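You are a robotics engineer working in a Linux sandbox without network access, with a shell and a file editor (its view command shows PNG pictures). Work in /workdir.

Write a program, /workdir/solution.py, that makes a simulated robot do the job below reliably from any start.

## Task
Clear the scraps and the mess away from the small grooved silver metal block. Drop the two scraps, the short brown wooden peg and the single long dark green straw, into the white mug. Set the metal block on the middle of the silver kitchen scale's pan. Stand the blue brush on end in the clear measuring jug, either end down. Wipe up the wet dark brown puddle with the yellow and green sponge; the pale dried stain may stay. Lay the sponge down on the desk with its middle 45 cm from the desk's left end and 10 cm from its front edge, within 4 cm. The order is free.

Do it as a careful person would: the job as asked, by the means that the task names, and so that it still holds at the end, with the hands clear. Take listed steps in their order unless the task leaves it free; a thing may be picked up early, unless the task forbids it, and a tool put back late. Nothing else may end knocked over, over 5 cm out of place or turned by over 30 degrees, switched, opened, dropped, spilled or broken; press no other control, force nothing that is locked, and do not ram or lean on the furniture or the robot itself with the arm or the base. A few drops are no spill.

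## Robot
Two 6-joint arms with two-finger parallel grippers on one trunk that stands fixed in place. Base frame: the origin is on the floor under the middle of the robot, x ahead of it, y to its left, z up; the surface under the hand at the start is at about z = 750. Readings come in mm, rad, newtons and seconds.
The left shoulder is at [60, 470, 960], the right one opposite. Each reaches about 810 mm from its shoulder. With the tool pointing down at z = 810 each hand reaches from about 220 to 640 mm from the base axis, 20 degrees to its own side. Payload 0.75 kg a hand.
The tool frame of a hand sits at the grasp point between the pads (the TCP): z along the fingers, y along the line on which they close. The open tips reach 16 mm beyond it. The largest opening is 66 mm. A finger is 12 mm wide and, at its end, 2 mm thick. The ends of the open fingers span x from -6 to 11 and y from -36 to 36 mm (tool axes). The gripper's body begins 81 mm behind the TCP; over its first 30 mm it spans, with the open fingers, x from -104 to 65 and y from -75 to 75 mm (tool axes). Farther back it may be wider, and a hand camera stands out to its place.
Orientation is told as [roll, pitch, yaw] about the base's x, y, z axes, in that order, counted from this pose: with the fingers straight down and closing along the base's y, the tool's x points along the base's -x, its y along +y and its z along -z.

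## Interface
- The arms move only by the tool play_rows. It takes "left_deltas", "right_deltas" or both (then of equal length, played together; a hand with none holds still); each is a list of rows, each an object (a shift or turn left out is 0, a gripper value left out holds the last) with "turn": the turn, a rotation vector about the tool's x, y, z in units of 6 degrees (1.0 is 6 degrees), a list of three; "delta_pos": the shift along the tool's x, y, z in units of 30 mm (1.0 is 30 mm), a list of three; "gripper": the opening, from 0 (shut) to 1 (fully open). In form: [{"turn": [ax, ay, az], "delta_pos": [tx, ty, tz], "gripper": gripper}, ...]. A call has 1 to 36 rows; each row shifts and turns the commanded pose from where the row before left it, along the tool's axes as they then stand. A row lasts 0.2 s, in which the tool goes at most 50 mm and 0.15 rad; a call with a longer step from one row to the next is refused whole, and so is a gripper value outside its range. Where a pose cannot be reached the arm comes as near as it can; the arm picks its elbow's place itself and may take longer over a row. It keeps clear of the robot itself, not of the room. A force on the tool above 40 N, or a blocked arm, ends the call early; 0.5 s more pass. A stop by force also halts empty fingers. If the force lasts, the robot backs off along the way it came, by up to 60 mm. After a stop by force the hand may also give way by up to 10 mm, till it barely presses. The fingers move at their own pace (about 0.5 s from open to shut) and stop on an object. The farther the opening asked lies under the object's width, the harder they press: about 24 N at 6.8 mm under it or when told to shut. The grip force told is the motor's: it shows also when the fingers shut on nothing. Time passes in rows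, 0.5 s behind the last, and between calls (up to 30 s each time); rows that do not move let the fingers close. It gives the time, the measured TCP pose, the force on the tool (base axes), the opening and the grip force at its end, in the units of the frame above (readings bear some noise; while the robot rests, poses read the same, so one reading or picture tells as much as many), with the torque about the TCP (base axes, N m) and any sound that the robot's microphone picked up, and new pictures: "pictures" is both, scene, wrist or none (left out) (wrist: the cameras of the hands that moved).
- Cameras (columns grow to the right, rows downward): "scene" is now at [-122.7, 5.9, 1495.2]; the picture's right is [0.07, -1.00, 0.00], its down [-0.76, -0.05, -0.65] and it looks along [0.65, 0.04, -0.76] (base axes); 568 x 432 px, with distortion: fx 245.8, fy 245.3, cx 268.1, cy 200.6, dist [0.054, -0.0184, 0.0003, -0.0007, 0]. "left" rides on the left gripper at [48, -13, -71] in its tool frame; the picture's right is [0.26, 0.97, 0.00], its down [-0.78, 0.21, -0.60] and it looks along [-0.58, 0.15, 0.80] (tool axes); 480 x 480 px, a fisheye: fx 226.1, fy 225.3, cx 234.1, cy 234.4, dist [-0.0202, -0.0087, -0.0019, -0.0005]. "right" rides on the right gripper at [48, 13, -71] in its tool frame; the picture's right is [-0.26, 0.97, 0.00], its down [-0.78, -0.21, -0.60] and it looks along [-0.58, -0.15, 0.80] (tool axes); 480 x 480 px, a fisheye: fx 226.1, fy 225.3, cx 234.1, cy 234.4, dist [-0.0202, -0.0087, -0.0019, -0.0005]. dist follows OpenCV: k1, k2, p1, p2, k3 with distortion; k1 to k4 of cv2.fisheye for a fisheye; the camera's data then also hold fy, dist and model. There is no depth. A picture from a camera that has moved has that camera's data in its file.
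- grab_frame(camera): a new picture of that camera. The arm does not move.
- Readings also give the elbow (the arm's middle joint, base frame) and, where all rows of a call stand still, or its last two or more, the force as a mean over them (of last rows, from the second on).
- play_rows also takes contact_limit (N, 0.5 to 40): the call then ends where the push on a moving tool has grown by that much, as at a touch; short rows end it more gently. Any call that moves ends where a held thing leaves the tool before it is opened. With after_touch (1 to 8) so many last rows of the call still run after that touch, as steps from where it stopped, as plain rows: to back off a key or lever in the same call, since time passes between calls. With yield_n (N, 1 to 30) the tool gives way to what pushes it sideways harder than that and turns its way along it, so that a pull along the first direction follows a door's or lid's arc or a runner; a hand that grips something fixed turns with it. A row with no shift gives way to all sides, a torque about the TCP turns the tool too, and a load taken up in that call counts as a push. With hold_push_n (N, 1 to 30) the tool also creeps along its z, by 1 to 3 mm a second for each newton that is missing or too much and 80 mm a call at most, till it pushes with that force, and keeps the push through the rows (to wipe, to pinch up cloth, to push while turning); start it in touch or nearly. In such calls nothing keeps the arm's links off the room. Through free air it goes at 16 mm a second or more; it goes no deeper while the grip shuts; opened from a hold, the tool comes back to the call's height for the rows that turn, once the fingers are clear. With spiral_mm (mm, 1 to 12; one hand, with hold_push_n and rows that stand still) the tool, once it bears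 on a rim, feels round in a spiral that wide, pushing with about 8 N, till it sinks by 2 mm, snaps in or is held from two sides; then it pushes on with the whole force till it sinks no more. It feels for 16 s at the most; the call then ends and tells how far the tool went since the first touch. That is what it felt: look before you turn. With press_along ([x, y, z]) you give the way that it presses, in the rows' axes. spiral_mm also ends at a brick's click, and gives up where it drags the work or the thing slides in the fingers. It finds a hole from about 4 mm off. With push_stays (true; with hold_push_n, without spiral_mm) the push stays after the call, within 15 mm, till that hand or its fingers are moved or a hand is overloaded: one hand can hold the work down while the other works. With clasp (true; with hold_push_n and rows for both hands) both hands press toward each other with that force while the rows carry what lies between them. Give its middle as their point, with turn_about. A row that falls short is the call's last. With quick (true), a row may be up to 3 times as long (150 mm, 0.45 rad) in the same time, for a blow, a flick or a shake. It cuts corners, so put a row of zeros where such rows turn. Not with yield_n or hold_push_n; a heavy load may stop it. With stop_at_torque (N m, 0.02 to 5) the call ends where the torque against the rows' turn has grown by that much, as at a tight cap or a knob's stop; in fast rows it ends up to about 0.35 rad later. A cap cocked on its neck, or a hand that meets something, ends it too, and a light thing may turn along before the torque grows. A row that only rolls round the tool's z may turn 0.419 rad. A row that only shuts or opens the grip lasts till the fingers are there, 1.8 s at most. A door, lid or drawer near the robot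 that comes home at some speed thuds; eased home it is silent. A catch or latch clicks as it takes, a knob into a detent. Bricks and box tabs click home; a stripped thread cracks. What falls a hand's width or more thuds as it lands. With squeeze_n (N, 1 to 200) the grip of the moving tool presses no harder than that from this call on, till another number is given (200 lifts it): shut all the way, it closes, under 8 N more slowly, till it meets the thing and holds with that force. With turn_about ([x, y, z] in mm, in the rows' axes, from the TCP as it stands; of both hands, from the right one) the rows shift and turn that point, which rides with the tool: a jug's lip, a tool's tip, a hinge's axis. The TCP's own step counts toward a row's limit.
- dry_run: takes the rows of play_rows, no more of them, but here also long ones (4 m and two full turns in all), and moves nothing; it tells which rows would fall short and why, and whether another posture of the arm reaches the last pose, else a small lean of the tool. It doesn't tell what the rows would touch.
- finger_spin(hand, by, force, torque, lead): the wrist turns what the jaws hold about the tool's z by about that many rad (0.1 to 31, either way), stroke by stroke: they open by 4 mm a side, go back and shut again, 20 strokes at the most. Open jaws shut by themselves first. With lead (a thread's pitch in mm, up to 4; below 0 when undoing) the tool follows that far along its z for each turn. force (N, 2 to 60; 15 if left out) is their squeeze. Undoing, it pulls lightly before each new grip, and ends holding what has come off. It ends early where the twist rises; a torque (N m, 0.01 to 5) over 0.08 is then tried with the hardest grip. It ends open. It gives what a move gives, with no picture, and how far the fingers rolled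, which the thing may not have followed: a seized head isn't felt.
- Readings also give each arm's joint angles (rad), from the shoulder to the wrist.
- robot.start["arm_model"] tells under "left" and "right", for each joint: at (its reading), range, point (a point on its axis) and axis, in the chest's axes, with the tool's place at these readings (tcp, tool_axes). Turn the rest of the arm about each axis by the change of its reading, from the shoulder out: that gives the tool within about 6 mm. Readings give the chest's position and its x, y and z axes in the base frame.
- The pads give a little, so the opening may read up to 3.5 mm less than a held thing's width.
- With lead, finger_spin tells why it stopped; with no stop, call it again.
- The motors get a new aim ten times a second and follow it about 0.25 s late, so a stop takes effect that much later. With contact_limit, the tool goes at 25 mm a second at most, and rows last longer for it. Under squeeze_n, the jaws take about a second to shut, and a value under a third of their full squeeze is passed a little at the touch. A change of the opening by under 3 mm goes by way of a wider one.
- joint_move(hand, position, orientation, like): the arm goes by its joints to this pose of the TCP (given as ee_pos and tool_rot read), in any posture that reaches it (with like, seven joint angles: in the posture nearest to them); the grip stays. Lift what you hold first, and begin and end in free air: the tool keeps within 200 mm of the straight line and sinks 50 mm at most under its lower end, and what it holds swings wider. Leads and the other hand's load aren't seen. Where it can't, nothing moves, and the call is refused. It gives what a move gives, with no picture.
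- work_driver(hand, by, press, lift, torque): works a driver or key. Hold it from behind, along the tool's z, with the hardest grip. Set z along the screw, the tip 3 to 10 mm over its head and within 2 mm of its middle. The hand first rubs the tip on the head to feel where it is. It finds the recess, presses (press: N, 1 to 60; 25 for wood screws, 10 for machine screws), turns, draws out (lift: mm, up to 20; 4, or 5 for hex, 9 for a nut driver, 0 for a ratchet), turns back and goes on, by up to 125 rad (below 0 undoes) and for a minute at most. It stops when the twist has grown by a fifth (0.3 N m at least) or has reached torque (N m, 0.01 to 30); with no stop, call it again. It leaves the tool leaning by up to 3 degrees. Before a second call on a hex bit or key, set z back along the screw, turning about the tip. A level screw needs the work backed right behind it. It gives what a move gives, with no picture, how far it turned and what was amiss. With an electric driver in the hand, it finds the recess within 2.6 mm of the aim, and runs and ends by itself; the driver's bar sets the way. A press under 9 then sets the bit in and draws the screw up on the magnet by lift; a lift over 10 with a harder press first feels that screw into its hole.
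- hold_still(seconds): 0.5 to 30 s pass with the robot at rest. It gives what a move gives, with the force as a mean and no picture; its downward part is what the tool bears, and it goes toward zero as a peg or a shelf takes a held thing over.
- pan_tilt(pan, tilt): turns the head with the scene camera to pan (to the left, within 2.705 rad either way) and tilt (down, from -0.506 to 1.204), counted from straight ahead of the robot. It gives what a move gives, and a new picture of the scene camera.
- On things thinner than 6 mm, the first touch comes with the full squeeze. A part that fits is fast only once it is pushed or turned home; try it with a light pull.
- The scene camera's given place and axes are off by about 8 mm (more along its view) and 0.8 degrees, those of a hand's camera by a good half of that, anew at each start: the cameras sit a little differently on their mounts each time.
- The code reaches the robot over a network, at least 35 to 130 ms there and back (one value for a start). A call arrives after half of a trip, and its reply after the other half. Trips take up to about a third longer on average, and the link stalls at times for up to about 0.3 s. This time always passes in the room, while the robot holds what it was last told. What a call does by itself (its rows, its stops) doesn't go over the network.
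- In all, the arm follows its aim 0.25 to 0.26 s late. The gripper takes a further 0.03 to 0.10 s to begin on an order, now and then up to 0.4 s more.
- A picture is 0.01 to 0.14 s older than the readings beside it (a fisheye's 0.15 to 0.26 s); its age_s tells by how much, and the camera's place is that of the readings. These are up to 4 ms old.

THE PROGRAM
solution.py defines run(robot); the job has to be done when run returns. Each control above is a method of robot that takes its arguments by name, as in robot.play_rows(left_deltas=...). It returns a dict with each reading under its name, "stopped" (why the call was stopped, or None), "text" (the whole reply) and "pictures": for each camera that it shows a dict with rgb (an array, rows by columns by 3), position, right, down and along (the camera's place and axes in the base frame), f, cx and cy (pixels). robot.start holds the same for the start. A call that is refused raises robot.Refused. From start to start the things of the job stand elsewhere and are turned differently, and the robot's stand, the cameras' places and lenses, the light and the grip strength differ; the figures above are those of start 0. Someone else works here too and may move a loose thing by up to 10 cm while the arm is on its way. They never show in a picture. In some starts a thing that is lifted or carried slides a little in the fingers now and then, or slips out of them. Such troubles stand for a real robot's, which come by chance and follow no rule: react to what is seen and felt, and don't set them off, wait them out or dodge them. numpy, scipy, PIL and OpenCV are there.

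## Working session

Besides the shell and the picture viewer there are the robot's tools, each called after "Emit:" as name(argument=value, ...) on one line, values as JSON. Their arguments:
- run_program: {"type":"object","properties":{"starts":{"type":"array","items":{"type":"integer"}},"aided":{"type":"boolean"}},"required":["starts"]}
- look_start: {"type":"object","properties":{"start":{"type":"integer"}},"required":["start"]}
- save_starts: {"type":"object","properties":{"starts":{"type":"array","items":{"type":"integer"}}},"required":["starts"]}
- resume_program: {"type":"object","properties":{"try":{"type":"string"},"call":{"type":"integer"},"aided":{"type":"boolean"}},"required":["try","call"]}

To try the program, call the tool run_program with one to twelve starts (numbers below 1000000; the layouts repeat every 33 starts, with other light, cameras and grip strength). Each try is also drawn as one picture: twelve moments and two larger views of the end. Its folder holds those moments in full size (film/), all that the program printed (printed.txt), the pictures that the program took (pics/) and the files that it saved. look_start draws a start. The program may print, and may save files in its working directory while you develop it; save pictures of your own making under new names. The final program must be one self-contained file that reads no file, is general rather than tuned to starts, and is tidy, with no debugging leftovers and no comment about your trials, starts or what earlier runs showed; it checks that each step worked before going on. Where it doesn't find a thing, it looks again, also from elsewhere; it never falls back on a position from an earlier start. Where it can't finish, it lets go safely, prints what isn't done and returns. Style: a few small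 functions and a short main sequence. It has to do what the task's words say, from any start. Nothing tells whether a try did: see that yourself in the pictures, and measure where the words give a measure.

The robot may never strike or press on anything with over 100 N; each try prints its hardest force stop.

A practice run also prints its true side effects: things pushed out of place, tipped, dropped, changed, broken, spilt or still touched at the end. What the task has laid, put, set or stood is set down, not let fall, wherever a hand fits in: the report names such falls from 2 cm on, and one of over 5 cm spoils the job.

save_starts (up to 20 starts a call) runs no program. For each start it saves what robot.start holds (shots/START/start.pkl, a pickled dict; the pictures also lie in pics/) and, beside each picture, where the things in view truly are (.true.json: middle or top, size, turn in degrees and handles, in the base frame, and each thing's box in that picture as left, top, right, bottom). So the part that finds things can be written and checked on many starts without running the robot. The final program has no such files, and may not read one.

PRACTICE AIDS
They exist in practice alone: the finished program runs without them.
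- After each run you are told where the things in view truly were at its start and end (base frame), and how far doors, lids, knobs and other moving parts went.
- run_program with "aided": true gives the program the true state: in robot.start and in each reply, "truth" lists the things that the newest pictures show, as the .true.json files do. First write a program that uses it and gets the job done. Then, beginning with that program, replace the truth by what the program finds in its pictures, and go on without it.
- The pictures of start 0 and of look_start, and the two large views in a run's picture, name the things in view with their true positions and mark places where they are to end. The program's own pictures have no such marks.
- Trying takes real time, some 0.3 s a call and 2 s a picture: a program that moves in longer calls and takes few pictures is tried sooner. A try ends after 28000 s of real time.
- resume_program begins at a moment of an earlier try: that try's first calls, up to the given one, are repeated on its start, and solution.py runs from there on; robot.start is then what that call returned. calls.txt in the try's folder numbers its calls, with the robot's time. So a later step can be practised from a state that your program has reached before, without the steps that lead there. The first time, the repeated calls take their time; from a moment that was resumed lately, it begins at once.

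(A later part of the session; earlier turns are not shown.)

View /workdir/view/m.png

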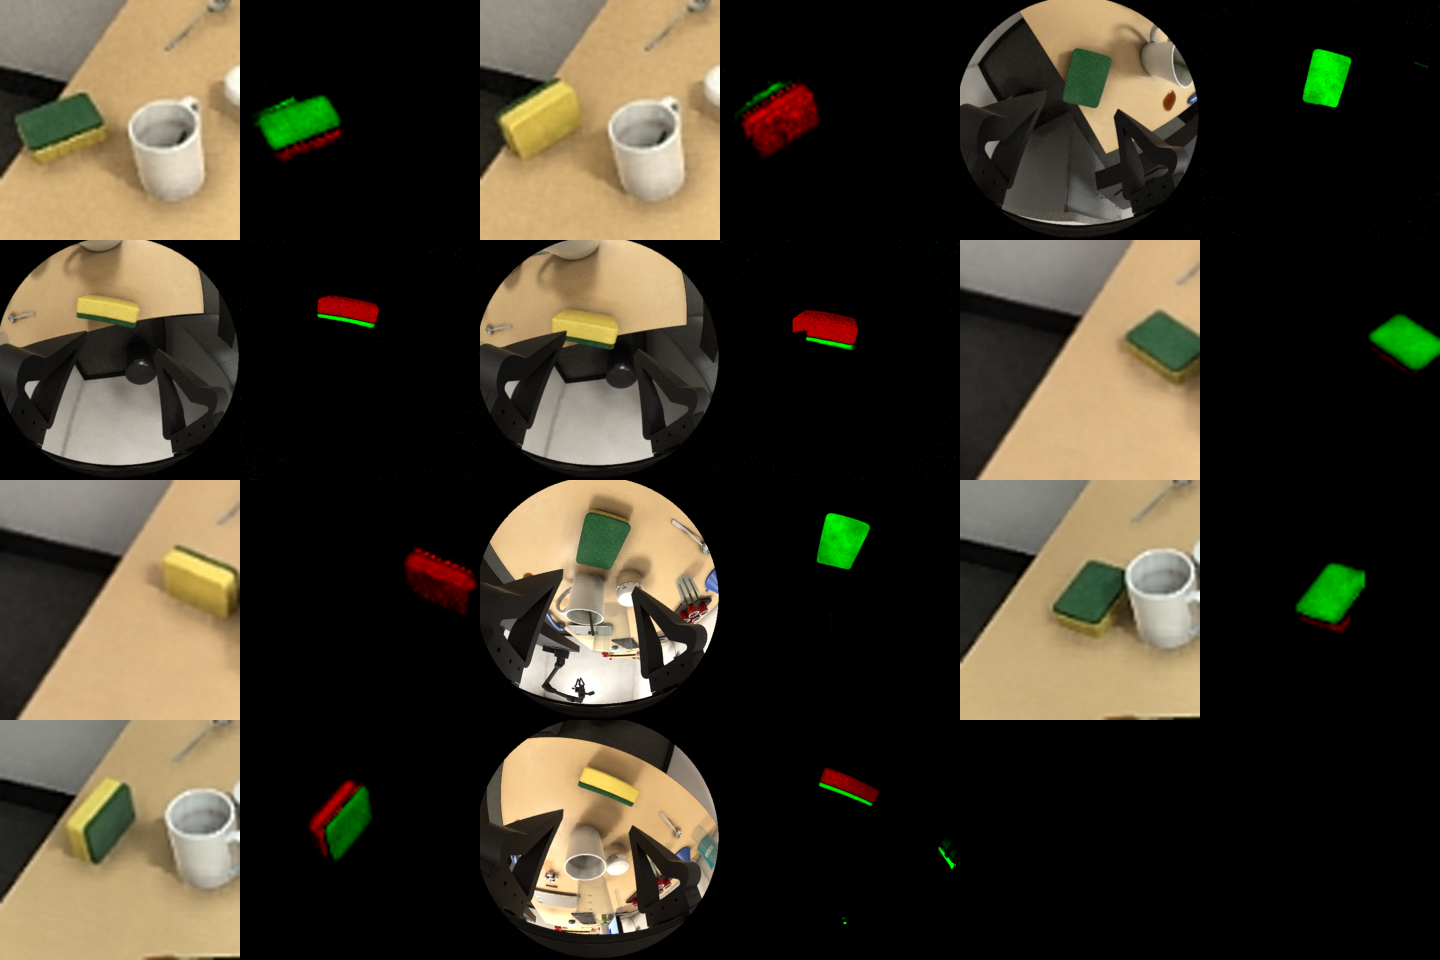

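```bash
cd /workdir; ls; wc -l src/*.py; cat src/a_head.py src/b_see.py
```

```text
__pycache__
dev
pics
runs
shots
solution.py
src
src_v1
src_v2
src_v3
src_v4
start0
view
   51 src/a_head.py
  326 src/b_see.py
  261 src/c_move.py
  505 src/d_job.py
 1143 total
"""Tidies the desk: scraps into the mug, block onto the scale, puddle wiped, sponge laid down, brush into the jug.

The head camera finds the things and checks each result; a hand's own camera guides the last
centimetres.  Lengths are in mm and angles in degrees, in the base frame, unless told otherwise.
"""
from collections import namedtuple
from copy import copy
from functools import partial

import cv2
import numpy as np
from scipy import ndimage
from scipy.spatial.transform import Rotation

DESK = 750.0
RIM = 94.0  # the mug's height
UP = np.array([0.0, 0.0, 1.0])
WORK_AREA = ((190, 720), (-330, 590))


def ramp(value, low, high):
    """0 at low, 1 at high, and straight in between."""
    return np.clip((value - low) / (high - low), 0, 1)


def heading(angle):
    return np.array([np.cos(np.radians(angle)), np.sin(np.radians(angle)), 0.0])


def bearing(vector):
    return np.degrees(np.arctan2(vector[1], vector[0]))


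def wrap(angle, period=360):
    return (angle + period / 2) % period - period / 2


def gap(a, b):
    """The level distance of two points."""
    return np.hypot(a[0] - b[0], a[1] - b[1])


def turn_about_z(angle):
    return Rotation.from_euler("z", angle, degrees=True).as_matrix()


def grid(*axes):
    """Every combination of the given values, one a row."""
    return np.stack(np.meshgrid(*axes, indexing="ij"), -1).reshape(-1, len(axes)).astype(float)


# ---------------------------------------------------------------- seeing

CLIPPED = 245


class View:
    """A picture with its camera, and maps that tell how each pixel's colour differs from the desk's."""

    def __init__(self, picture):
        self.camera = picture
        self.position = np.array(picture["position"], float)
        self.axes = np.array([picture[axis] for axis in ("right", "down", "along")], float)
        self.close = picture["model"] == "fisheye"
        logs = np.log(picture["rgb"].astype(np.float32) + 10)
        red, green, blue = np.moveaxis(logs - self.desk_colour(logs), -1, 0)
        clipped = (picture["rgb"] > CLIPPED) & (picture["rgb"][..., 2:] < 225)
        red, green = (np.where(clipped[..., i], np.maximum(part, blue), part) for i, part in enumerate((red, green)))
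        cool, light, leafy = blue - red, (red + green + blue) / 3, green - (red + blue) / 2
        lit = ramp(light, -1.1, -0.7)
        self.maps = {
            "light": light,
            "cool": cool,
            "wood": ramp(cool, 0.4, 0.1) * ramp(leafy, 0.25, 0.15) * lit,
            "grey": ramp(cool, 0.05, 0.45) * ramp(cool, 1.0, 0.8) * ramp(leafy, 0.25, 0.15) * lit,
            "green": ramp(green - red, 0.2, 0.8) * ramp(leafy, 0.05, 0.2),
            "blue": ramp(cool, 0.55, 1.15) * ramp(leafy, 0.15, 0.05) * ramp(blue, -1.0, -0.6),
            "yellow": ramp(leafy, 0.12, 0.28) * ramp(green - red, -0.04, 0.04) * ramp(red, -0.6, -0.4),
            "wet": ramp(red - green, 0.2, 0.4) * ramp(cool, -0.2, -0.5) * ramp(light, -0.3, -0.5) * ramp(red, -1.35, -1.05),
            "haze": ramp(cool, 0.01, 0.12) * ramp(cool, 0.32, 0.24) * lit,
            "dark": ramp(red, 0, -1.6),
            "brown": 0.2 - light,
            "shine": ramp(blue, -0.6, 0.5),
        }

    def desk_colour(self, logs):
        """The wood's usual brightness, with the hue that it has where it is not overexposed."""
        points = grid(np.arange(270, 650, 8), np.arange(-300, 450, 8), [DESK])
        colours = np.stack([self.sample(logs[..., i], points) for i in range(3)], -1)
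        colours = colours[colours[:, 0] > np.percentile(colours[:, 0], 97) - 0.6]
        warmth = colours[:, 0] - colours[:, 2]
        wood = colours[abs(warmth - np.percentile(warmth, 75)) < 0.12]
        plain = wood[wood[:, 0] <= max(np.log(CLIPPED + 10), np.percentile(wood[:, 0], 15))]
        return (np.median(plain - plain[:, 2:], 0) + np.median(wood[:, 2])).astype(np.float32)

    def told_in(self, origin, axes):
        """The same view, with the camera's place told in another frame."""
        view = copy(self)
        view.position, view.axes = (self.position - origin) @ axes, self.axes @ axes
        return view

    def project(self, points):
        """The pixel columns and rows of points."""
        x, y, z = np.moveaxis((points - self.position) @ self.axes.T, -1, 0).astype(np.float32)
        k = [float(value) for value in self.camera["dist"]]
        radius = np.hypot(x, y) + 1e-6
        if self.close:
            angle = np.arctan2(radius, z)
            a2 = np.minimum(angle, 1.4) ** 2
            scale = angle * (1 + a2 * (k[0] + a2 * (k[1] + a2 * (k[2] + a2 * k[3])))) / radius
        else:
            z = np.maximum(z, 1)
            a2 = np.minimum(radius / z, 1.6) ** 2
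            scale = (1 + a2 * (k[0] + a2 * (k[1] + a2 * k[4]))) / z
        return self.camera["cx"] + self.camera["f"] * scale * x, self.camera["cy"] + self.camera["fy"] * scale * y

    def sample(self, image, points):
        """The values of an image, or of the map of that name, where points show in it."""
        image = self.maps[image] if isinstance(image, str) else image
        columns, rows = self.project(points)
        return ndimage.map_coordinates(image, [rows, columns], order=1, mode="constant")


Found = namedtuple("Found", "at angle score")
Model = namedtuple("Model", "height step turn period hint score least")


def circle(radius, z=0.0, count=24):
    return np.array([radius * heading(angle) + z * UP for angle in np.arange(count) * 360 / count])


def outline(length, width, margins, corner=8.0, count=5):
    """Points along a rectangle's four sides, so far outside it as each of the margins tells."""
    along, across = (np.linspace(corner - size / 2, size / 2 - corner, count) for size in (length, width))
    margins = np.array(margins, float)
    return np.vstack([grid(along, side * (width / 2 + margins), [0]) for side in (1, -1)]
                     + [grid(side * (length / 2 + margins), across, [0]) for side in (1, -1)])


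def blob(cue, radius):
    """A quick hint for where a thing may be: much of the cue in a disc."""
    return lambda probe: probe(cue, np.vstack([circle(radius, count=8), circle(radius / 2, count=5)])).mean(-1)


def speck(cue, inner, outer):
    """A quick hint for where a small thing may be: more of the cue in a disc than in most of a ring around."""
    return lambda probe: blob(cue, inner)(probe) - np.sort(probe(cue, circle(outer, count=12)), -1)[:, 8]


def edge_contrast(probe, cue, length, width, corner):
    margins = np.array([1.0, 3.0, 6.0])
    return (probe(cue, outline(length, width, -margins, corner)).mean(-1)
            - probe(cue, outline(length, width, margins, corner)).mean(-1))


def ridge(probe, cue, length, width, count):
    """How well a rod of that size stands out, along all its length and no farther."""
    def relief(along, across=0):
        middle = sum(probe(cue, grid(along, [across + y], [0])) for y in (-width / 3, 0, width / 3)) / 3
        return middle - np.maximum(*(probe(cue, grid(along, [across + y], [0])) for y in (-width / 2 - 5, width / 2 + 5)))
    body = np.sort(relief(np.linspace(2 - length / 2, length / 2 - 2, count)), -1)
    strength = np.maximum((body.mean(-1) + body[:, count // 4]) / 2, 1e-3)
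    beyond = [np.maximum(relief(side * (length / 2 + np.array([3, 7, 14])), across), 0).mean(-1)
              for side in (1, -1) for across in (-5, 0, 5)]
    return np.sqrt(strength) * ramp(np.max(beyond, 0) / strength, 0.7, 0)


def straw_score(probe):
    return ridge(probe, "dark", 123, 5, 20) * ramp(probe("dark", grid(np.linspace(-55, 55, 6), [-12, 12], [0])).mean(-1), 0.6, 0.3)


def peg_score(probe):
    """A short brown rod; unlike a shadow at a thing's foot, it has the bare desk's hue on both sides."""
    rod = grid([-16, -8, 0, 8, 16], [-2, 0, 2], [0])
    brown = ramp(probe("cool", rod).mean(-1), 0.1, -0.1) * ramp(probe("dark", rod).mean(-1), 0.8, 0.3)
    desk = probe("wood", outline(49, 9, [10], 0, 4)).mean(-1)
    tint = np.maximum(*(abs(probe("cool", grid([-20, -7, 7, 20], [y], [0])).mean(-1)) for y in (-13, 13)))
    return ridge(probe, "brown", 49, 8, 12) * brown * ramp(desk, 0.6, 0.85) * (1 - 0.4 * ramp(tint, 0.05, 0.13))


def fourfold(*points):
    return np.vstack([np.array([(x, y, 0) for x, y in points]) @ turn_about_z(angle).T for angle in (0, 90, 180, 270)])


METAL = fourfold((6, 6), (10, 10), (14, 14), (17, 17), (17.3, 11), (11, 17.3), (3.5, 3.5))
GROOVES = fourfold((10, 0), (12, 4), (12, -4), (15, 0))


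def groove_score(probe):
    """The block's cut face: a bright cross with arrow heads, and dark grooves between its arms."""
    return probe("shine", METAL).mean(-1) - probe("shine", GROOVES).mean(-1)


def block_score(probe):
    pattern = groove_score(probe)
    grey = probe("grey", METAL).mean(-1) - probe("grey", outline(38, 38, [12], -4, 4)).mean(-1)
    return np.minimum(pattern + 0.1, 2 * grey) + 0.3 * (pattern + grey)


def sponge_score(probe):
    """Green side up or, failing that, yellow side up."""
    return np.maximum(edge_contrast(probe, "green", 90, 60, 9),
                      edge_contrast(probe, "yellow", 90, 60, 9) * ramp(blob("yellow", 25)(probe), 0.5, 0.8))


def sponge_hint(probe):
    return blob("green", 25)(probe) + blob("yellow", 25)(probe)


def scale_score(probe):
    return edge_contrast(probe, "grey", 220, 170, 18) * ramp(blob("grey", 70)(probe), 0, 0.5)


def brush_contrast(probe, inside, outside):
    """The origin is the middle of the brush; its head lies toward +x, and higher than the handle's end."""
    def blue(points):
        return probe("blue", np.c_[points[:, :2], np.interp(points[:, 0], [-125, -65, 20, 100], [-10, -7, 2, 11])]).mean(-1)
    return blue(inside) - blue(outside)


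def handle_score(probe):
    along = [-105, -85, -65, -45, -25]
    return brush_contrast(probe, np.vstack([grid(along, [-8, -4, 4, 8]), grid([-123, -120, -116], [-3, 3])]),
                          np.vstack([grid(along, [-17, -13, 13, 17]), grid([-127, -131, -138], [-3, 3])]))


def brush_score(probe):
    neck = brush_contrast(probe, grid([10, 40, 70], [-3, 3]), grid([10, 40, 65], [-16, 16]))
    head = brush_contrast(probe, circle(15, count=10) + [102, 0, 0], circle(28, count=10)[np.arange(-3, 4)] + [102, 0, 0])
    return (handle_score(probe) + neck + head) / 3


def mug_score(probe):
    """The rim: a white ring that is brighter than the inner wall, on a white body."""
    white = probe("grey", np.vstack([circle(36, count=12), circle(24, -45, 8), circle(24, -85, 8)])).mean(-1)
    inward = np.clip(probe("light", circle(37)) - probe("light", circle(30)), -0.2, 0.25).mean(-1)
    outward = np.clip(probe("shine", circle(37)) - probe("shine", circle(43)), -0.3, 0.3).mean(-1)
    return (inward + outward) * white ** 2


def ring_score(probe):
    """The mug's white rim, from close by."""
    return (probe("grey", np.vstack([circle(38), circle(36)])) - probe("grey", np.vstack([circle(40), circle(43)]))).mean(-1)


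def rim_score(probe):
    """The mug from right above: the rim around a dark bottom."""
    return ring_score(probe) * ramp(probe("dark", circle(15, -85, 8)).mean(-1), 0.2, 0.6)


def jug_score(probe):
    """The outline of the clear cone, inside which the desk looks a little grey."""
    def contrast(inner, outer):
        return (probe("haze", inner, facing=True) - probe("haze", outer, facing=True)).mean(-1)

    def flank(side, margins):
        return np.array([(0, side * (47 + 0.09 * z + margin), z) for z in np.linspace(5, 110, 8) for margin in margins])

    def foot(margins):
        return np.array([(48 + margin) * heading(angle) for angle in np.linspace(120, 240, 7) for margin in margins])
    parts = np.array([contrast(flank(side, [-3, -7]), flank(side, [3, 7])) for side in (1, -1)]
                     + [contrast(foot([-4, -9]), foot([4, 9]))])
    return (2 * parts.mean(0) + parts.min(0)) / 3 * ramp(blob("haze", 35)(probe), 0.2, 0.6)


def standing_score(probe):
    """The brush as it leans in the jug, toward +x; the origin is the middle of the jug."""
    return probe("blue", np.linspace([-20, 0, 30], [72, 0, 205], 16)).mean(-1)


def corner_score(probe):
    """The desk's front edge and its left end, from the corner where they meet."""
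    def edges(margins):
        return grid(margins, np.linspace(-30, -520, 24), [0]), grid(np.linspace(30, 400, 18), np.negative(margins), [0])
    contrasts = np.array([(probe("wood", inner) - probe("wood", outer)).mean(-1)
                          for inner, outer in zip(edges([2, 6, 12]), edges([-2, -6, -12]))])
    return (contrasts.mean(0) + contrasts.min(0)) / 2


def corner_hint(probe):
    return (probe("wood", grid([15], [-100, -200, -300], [0])) - probe("wood", grid([-15], [-100, -200, -300], [0]))
            + probe("wood", grid([80, 160, 240], [-25], [0])) - probe("wood", grid([80, 160, 240], [25], [0]))).mean(-1)


def tips_score(probe):
    """The open fingers' dark tips, in the tool's frame: their inner edges and the edges that slope away."""
    margins = np.array([0.4, 1.0, 2.0])

    def edges(side, margins):
        sloping = grid(margins, [36, 39, 42], [0])
        sloping[:, 0] += 9 - 0.32 * (sloping[:, 1] - 33)
        return [points * [1, side, 1] for points in (grid([1, 3, 5], 33 - margins, [0]), sloping)]
    contrasts = np.array([(probe("dark", inner) - probe("dark", outer)).mean(-1) for side in (1, -1)
                          for inner, outer in zip(edges(side, -margins), edges(side, margins))])
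    return (contrasts.mean(0) + contrasts.min(0)) / 2


MODELS = {
    "straw": Model(3, 3, 4, 180, speck("dark", 1, 11), straw_score, 0.4),
    "peg": Model(5, 3, 10, 180, speck("brown", 2, 13), peg_score, 0.33),
    "block": Model(20, 2.5, 10, 90, speck("grey", 14, 38), block_score, 0.63),
    "sponge": Model(32, 5, 12, 180, sponge_hint, sponge_score, 0.15),
    "brush": Model(25, 5, 4, 360, blob("blue", 6), brush_score, 0.35),
    "scale": Model(18, 6, 6, 180, blob("grey", 75), scale_score, 0.2),
    "mug": Model(RIM, 3, 0, 0, blob("grey", 36), mug_score, 0.06),
    "jug": Model(0, 4, 0, 0, blob("haze", 35), jug_score, 0.2),
    "desk's corner": Model(0, 6, 2, 24, corner_hint, corner_score, 0.3),
}
BLOCK_ON_PAN = Model(20, 2.5, 10, 90, None, groove_score, 0.2)
BRUSH_HANDLE = Model(25, 4, 5, 60, None, handle_score, 0.35)
BRUSH_IN_JUG = Model(0, 5, 8, 360, None, standing_score, 0.4)
MUG_FROM_ABOVE = Model(RIM, 2.5, 0, 0, None, rim_score, 0.25)
MUG_FROM_CLOSE = Model(RIM, 2, 0, 0, None, ring_score, 0.2)
OPEN_TIPS = Model(0, 1, 0, 0, None, tips_score, 0.4)


def hanging_brush(spine):
    """A model of the brush's neck and head, from points along them, the last of which is the head's end."""
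    beyond = spine[-1] + np.outer([8, 16], (spine[-1] - spine[0]) / np.linalg.norm(spine[-1] - spine[0]))

    def score(probe):
        body = probe("blue", spine) - np.maximum(*(probe("blue", spine + [0, side, 0]) for side in (16, -16)))
        return (body.mean(-1) + body[:, -3:].mean(-1)) / 2 - probe("blue", beyond).mean(-1) / 2
    return Model(0, 3, 0, 0, None, score, 0.25)


def rate(view, score, poses):
    """A score at each pose (x, y, z, angle); it probes the view's maps at points of the thing's own frame."""
    def probe(cue, points, facing=False):
        away = poses[:, :2] - view.position[:2]
        angle = (np.arctan2(away[:, 1], away[:, 0]) if facing else np.radians(poses[:, 3]))[:, None]
        x, y, z = np.asarray(points, float).T
        turned = np.broadcast_arrays(x * np.cos(angle) - y * np.sin(angle), x * np.sin(angle) + y * np.cos(angle), z)
        return view.sample(cue, poses[:, None, :3] + np.stack(turned, -1))
    return score(probe)


def refine(view, model, pose, depth):
    """Climbs to the best pose near the given one; depth is the first step along the line of sight."""
    steps = np.arange(-2, 3)
    for shrink in (1, 0.6, 0.35, 0.2, 0.1):
        sight = (pose[:3] - view.position) / (pose[2] - view.position[2])
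        shifts = steps * model.step / 2
        moves = shrink * grid(shifts, shifts, [0], np.unique(steps * model.turn / 3), np.unique(steps * depth))
        poses = pose + moves[:, :4] + np.outer(moves[:, 4], [*sight, 0])
        scores = rate(view, model.score, poses)
        pose = poses[scores.argmax()]
    return Found(pose[:3] - model.height * UP, pose[3], scores.max())


def find(view, model, near=None, radius=130, angle=0, depth=0):
    """Where the thing stands, on the desk or around near and level with it; None if it shows nowhere."""
    area = WORK_AREA if near is None else [(near[i] - radius, near[i] + radius) for i in (0, 1)]
    level = DESK if near is None else near[2]
    places = grid(*(np.arange(*span, model.step) for span in area), [level + model.height], [angle])
    turns = np.arange(-model.period / 2, model.period / 2, model.turn) if model.period else [0]
    if model.hint:
        places = places[np.argsort(-rate(view, model.hint, places))[:30000 // len(turns)]]
    poses = np.vstack([places + [0, 0, 0, turn] for turn in turns])
    scores = rate(view, model.score, poses)
    best = []
    for _ in range(3):
        pose = poses[scores.argmax()]
        best.append(refine(view, model, pose, depth))
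        scores[np.hypot(*(poses[:, :2] - pose[:2]).T) < 20] = -1
    found = max(best, key=lambda candidate: candidate.score)
    return found if found.score >= model.least else None


def wet_places(view):
    """The points of the desk, 3 mm apart, that lie in wet patches larger than a drop."""
    xs, ys = np.arange(WORK_AREA[0][0], 620, 3), np.arange(*WORK_AREA[1], 3)
    places = grid(xs, ys, [DESK])
    patches = ndimage.label(view.sample("wet", places).reshape(len(xs), len(ys)) > 0.5)[0].ravel()
    return places[(patches > 0) & (np.bincount(patches)[patches] >= 8)]
```

```bash
cd /workdir; cat src/c_move.py
```

```text
# ---------------------------------------------------------------- moving
# A pose is (x, y, z, angle, lean, roll): the fingers close across the heading angle, lean toward it and roll about it.

OPEN = 66.0
FULL_SQUEEZE = 200
NOTHING = np.zeros((0, 3))
DOWNWARD = np.diag([-1.0, 1.0, -1.0])  # the tool's axes when its angles are all 0
Plan = namedtuple("Plan", "merit poses detail")


class Setback(Exception):
    """A step did not go as it should."""


def tool_axes(pose):
    return Rotation.from_euler("ZXY", [pose[3], pose[5], -pose[4]], degrees=True).as_matrix() @ DOWNWARD


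def pose_with(point, place, angle, lean=0, roll=0):
    """The pose that brings a point of the tool's frame to a place."""
    pose = np.array([*place, angle, lean, roll], float)
    return shifted(pose, -tool_axes(pose) @ point)


def shifted(pose, shift):
    return np.array(pose, float) + [*shift, 0, 0, 0]


def raised(pose, height):
    return shifted(pose, height * UP)


def subdivided(poses, shift, turn):
    """Poses along the lines from the first pose through the others, at most that shift and that turn apart."""
    way = []
    for start, end in zip(poses, poses[1:]):
        count = max(np.linalg.norm((end - start)[:3]) / shift, np.linalg.norm((end - start)[3:]) / turn, 1)
        way += list(np.linspace(start, end, int(np.ceil(count)) + 1)[1:])
    return way


def hand_points(opening):
    """Points on the fingers, their rail, the two cameras and the wrist, in the tool's frame."""
    fingers = [(x, side * (opening / 2 + thick), z) for side in (1, -1)
               for z, thick, ends in ((16, 3, (-5, 10)), (0, 11, (-11, 13)), (-25, 21, (-18, 17)), (-55, 28, (-26, 20)))
               for x in ends]
    return np.vstack([fingers, grid([-35, 28], [-75, -50, -25, 0, 25, 50, 75], [-77]), grid([-104, -70], [-22, 22], [-81, -125]),
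                      grid([65], [-28, 0, 28], [-64, -90]), circle(50, -130, 8), circle(45, -200, 8)])


OPEN_HAND = hand_points(OPEN)


def carried(points, pose):
    """Points of the tool's frame in the base frame."""
    return pose[:3] + points @ tool_axes(pose).T


def clearance(points, posts):
    """How far points keep from upright posts, each (x, y, radius, top)."""
    beside = np.linalg.norm(points[:, None, :2] - posts[:, :2], axis=-1) - posts[:, 2]
    return np.maximum(beside, points[:, None, 2] - posts[:, 3]).min()


class Arm:
    """One arm. Its soft joints trail their aim, so the aim is taken up anew wherever the hand has come down to rest."""
    LINK, HAND, REACH, BEND, SWIVEL = 303.0, 200.0, 592.0, 115.0, 163.0
    STAND_FRONT, STAND_TOP = 162.0, 878.0

    def __init__(self, robot, side):
        self.robot, self.side = robot, side
        self.shoulder = np.add(robot.start["chest position"], robot.start["arm_model"][side]["point"][1])
        self.rest = np.array([250, 600 if side == "left" else -450, 1080, 0, 0, 0], float)
        self.mount, self.mount_score = None, 0
        self.offsets = []
        self.load, self.picked_at = NOTHING, None
        self.read(robot.start)
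        self.aim_where_it_is()

    def read(self, reply):
        self.position = np.array(reply[self.side + "_ee_pos"], float)
        self.axes = Rotation.from_euler("xyz", reply[self.side + "_tool_rot"]).as_matrix() @ DOWNWARD
        self.opening = reply[self.side + "_grip_width"]
        self.squeeze = reply[self.side + "_grip_force"]

    def holds(self):
        return len(self.load) > 0 and self.opening > 2 and self.squeeze > 1.5

    def offset(self):
        """From a place as the head camera tells it to the same place as this arm reads it, learnt at each grasp."""
        return np.array([*np.median(self.offsets or [[0, 0]], 0), 0])

    def aim_where_it_is(self):
        angle, roll, pitch = Rotation.from_matrix(self.axes @ DOWNWARD).as_euler("ZXY", degrees=True)
        self.aim, self.aim_axes = self.unwound([*self.position, angle, -pitch, roll]), self.axes

    def to_wrist(self, pose):
        return pose[:3] - self.HAND * tool_axes(pose)[:, 2] - self.shoulder

    def swivel(self, pose):
        """How far the hand is turned from the way that the arm points."""
        return wrap(pose[3] - bearing(self.to_wrist(pose)))

    def unwound(self, pose):
        """The same pose, with its angle within half a turn of the way that the arm points."""
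        pose = np.array(pose, float)
        pose[3] = bearing(self.to_wrist(pose)) + self.swivel(pose)
        return pose

    def wrist_angles(self, pose):
        """How far the wrist is bent, and how far the forearm is twisted to bend it that way."""
        wrist = self.to_wrist(pose)
        distance, waist = np.linalg.norm(wrist), bearing(wrist)
        slope = np.arcsin(wrist[2] / distance) - np.arccos(min(distance / 2 / self.LINK, 1))
        forearm, fingers = np.cos(slope) * heading(waist) + np.sin(slope) * UP, tool_axes(pose)[:, 2]
        hinge = np.cross(forearm, fingers)
        return np.degrees(np.arccos(np.clip([forearm @ fingers, hinge @ heading(waist + 90) / np.linalg.norm(hinge)], -1, 1)))

    def within_reach(self, pose):
        """The nearest pose that doesn't overstretch, overbend or overwind the arm, and is clear of the robot's stand."""
        wrist = self.to_wrist(pose)
        waist = bearing(wrist)
        excess = np.hypot(*wrist[:2]) - np.sqrt(self.REACH ** 2 - wrist[2] ** 2)
        pose = shifted(pose, -max(excess, 0) * heading(waist))
        while self.wrist_angles(pose)[0] > self.BEND and np.hypot(*self.to_wrist(pose)[:2]) > 200:
            pose = shifted(pose, -3 * heading(waist))
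        pose[3] = np.clip(pose[3], waist - self.SWIVEL, waist + self.SWIVEL)
        x, _, z = carried(OPEN_HAND, pose).T
        pose[0] += np.max(self.STAND_FRONT - x - np.maximum(z - self.STAND_TOP, 0), initial=0)
        return pose

    def strain(self, pose):
        """0 for an easy pose, more near the arm's limits or with the wrist stretched out, and infinite beyond them."""
        distance = np.linalg.norm(self.to_wrist(pose))
        if not 170 < distance < self.REACH - 4 or abs(self.swivel(pose)) > self.SWIVEL - 8:
            return np.inf
        bend, twist = self.wrist_angles(pose)
        if not 14 < bend < self.BEND or twist > 140:
            return np.inf
        cramp = gap(self.within_reach(self.unwound(pose)), pose)
        return 12 * ramp(distance, 550, self.REACH) + 12 * ramp(bend, 26, 14) + 8 * ramp(twist, 90, 140) + cramp

    def choose(self, options, shape, posts):
        """Of options, each (cost, poses, detail), the one that is easiest and leaves most room, as a plan."""
        def plan(cost, poses, detail):
            cost += max(self.strain(pose) for pose in poses)
            room = min(clearance(carried(shape, pose), posts) for pose in poses) if np.isfinite(cost) else 0
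            return Plan(min(room, 30) + 2 * min(room, 10) - cost, poses, detail)
        return max((plan(*option) for option in options), key=lambda candidate: candidate.merit)

    def within_limits(self, plan):
        if not np.isfinite(plan.merit):
            raise Setback(f"the {self.side} arm does not reach that far")
        return plan

    def way(self, poses, step):
        """Poses along the lines from the first pose through the others, in steps that the arm can follow."""
        return subdivided(poses[:1] + [self.within_reach(pose) for pose in subdivided(poses, step, 6)], 45, 8)

    def play(self, rows, **options):
        """Tells whether the arm got through all the rows. A soft thing that gives way is at times reported as lost."""
        try:
            reply = self.robot.play_rows(**{self.side + "_deltas": rows}, **options)
        except self.robot.Refused as refusal:
            reply = {**self.robot.hold_still(seconds=0.5), "stopped": f"refused a move: {refusal}"}
        self.read(reply)
        short = "out of reach" in reply["text"]
        if short or reply["stopped"]:
            self.aim_where_it_is()
        if reply["stopped"] and not ("left the tool" in reply["stopped"] and self.holds()):
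            raise Setback(f"the {self.side} arm was {reply['stopped']}")
        return not (short or reply["stopped"])

    def row_to(self, pose):
        turn = Rotation.from_matrix(self.aim_axes.T @ tool_axes(pose)).as_rotvec(degrees=True)
        shift = (pose - self.aim)[:3] @ self.aim_axes
        self.aim, self.aim_axes = pose, tool_axes(pose)
        return {"turn": list(turn / 6), "delta_pos": list(shift / 30)}

    def follow(self, way, **options):
        return all(self.play([self.row_to(pose) for pose in way[first:first + 36]], **options)
                   for first in range(0, len(way), 36))

    def go(self, pose, step=30):
        """Goes to a pose in a straight line; where the arm falls short on the way, it goes on from there."""
        pose = self.unwound(pose)
        for near_enough in (1, 12, 12):
            if np.linalg.norm(pose - self.aim) < near_enough or self.follow(self.way([self.aim, pose], step)):
                return
        raise Setback(f"the {self.side} arm does not get to its aim")

    def ease(self, pose):
        """Goes down slowly, which is when friction is least fickle."""
        self.go(pose, step=14)
        self.aim = np.array([*self.position, *self.aim[3:]])

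    def settle(self, pose):
        self.go(raised(pose, max(self.aim[2] - pose[2], 28)))
        self.ease(pose)

    def press(self, force, way):
        """Follows the way while the hand sinks till it pushes down with that force."""
        self.follow(way, hold_push_n=force, press_along=list(-UP @ self.aim_axes))
        self.aim = np.array([*self.position, *self.aim[3:]])

    def touch_down(self, force):
        for _ in range(8):
            height = self.position[2]
            self.press(force, [self.aim] * 10)
            if height - self.position[2] < 1.5 * force:
                return
        raise Setback(f"the {self.side} hand feels nothing under it")

    def rise(self, height):
        """Takes the push off the hand and lifts it by so little, step by step, as friction holds it back at first."""
        top = self.position[2] + height
        self.go(raised(self.aim, height + 4), step=8)
        for _ in range(10):
            if self.position[2] < top - 1.5:
                self.go(raised(self.aim, top - self.position[2]), step=8)
        self.aim = np.array([*self.position, *self.aim[3:]])

    def grip(self, opening, squeeze=FULL_SQUEEZE):
        any(self.play([{"gripper": opening / OPEN}, {}, {}], squeeze_n=squeeze) for _ in range(3))

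    def release(self, opening=OPEN):
        self.load = NOTHING
        self.grip(opening)

    def look(self):
        """The hand camera's view. Where the open finger tips show well, they tell how the camera sits on its mount."""
        view = View(self.robot.grab_frame(camera=self.side)["pictures"][self.side])
        in_tool = view.told_in(self.position, self.axes)
        tips = find(in_tool, OPEN_TIPS, (0, 0, 16), 9, depth=1.5) if self.opening > OPEN - 1 else None
        if tips and tips.score > self.mount_score:
            self.mount, self.mount_score = in_tool.position - tips.at + 16 * UP, tips.score
        if self.mount_score:
            view.position = self.position + self.axes @ self.mount
        return view

    def shape(self):
        return np.vstack([hand_points(self.opening), self.load])

    def travel(self, pose, posts):
        """Rises as far as the things in the way need, and goes over to the pose or to above it."""
        pose, shape, posts = self.unwound(pose), self.shape(), np.vstack([posts, [0, 0, 2000, DESK + 25]])
        for height in np.arange(DESK, 1250, 20):
            start, end = (raised(corner, max(height - corner[2], 0)) for corner in (self.aim, pose))
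            if all(clearance(carried(shape, passing), posts) > 55 for passing in [start] + self.way([start, end], 20)):
                break
        self.go(start, step=20)
        self.go(end)

    def unfold(self):
        """Goes to the rest pose by the joints, which frees an arm that has wound itself up."""
        joints = self.robot.start[self.side + "_joint angles"]
        try:
            self.read(self.robot.joint_move(hand=self.side, position=list(self.rest[:3]), orientation=[0, 0, 0], like=joints))
        except self.robot.Refused as refusal:
            raise Setback(f"the {self.side} arm does not get back: {refusal}") from refusal
        self.aim_where_it_is()
```

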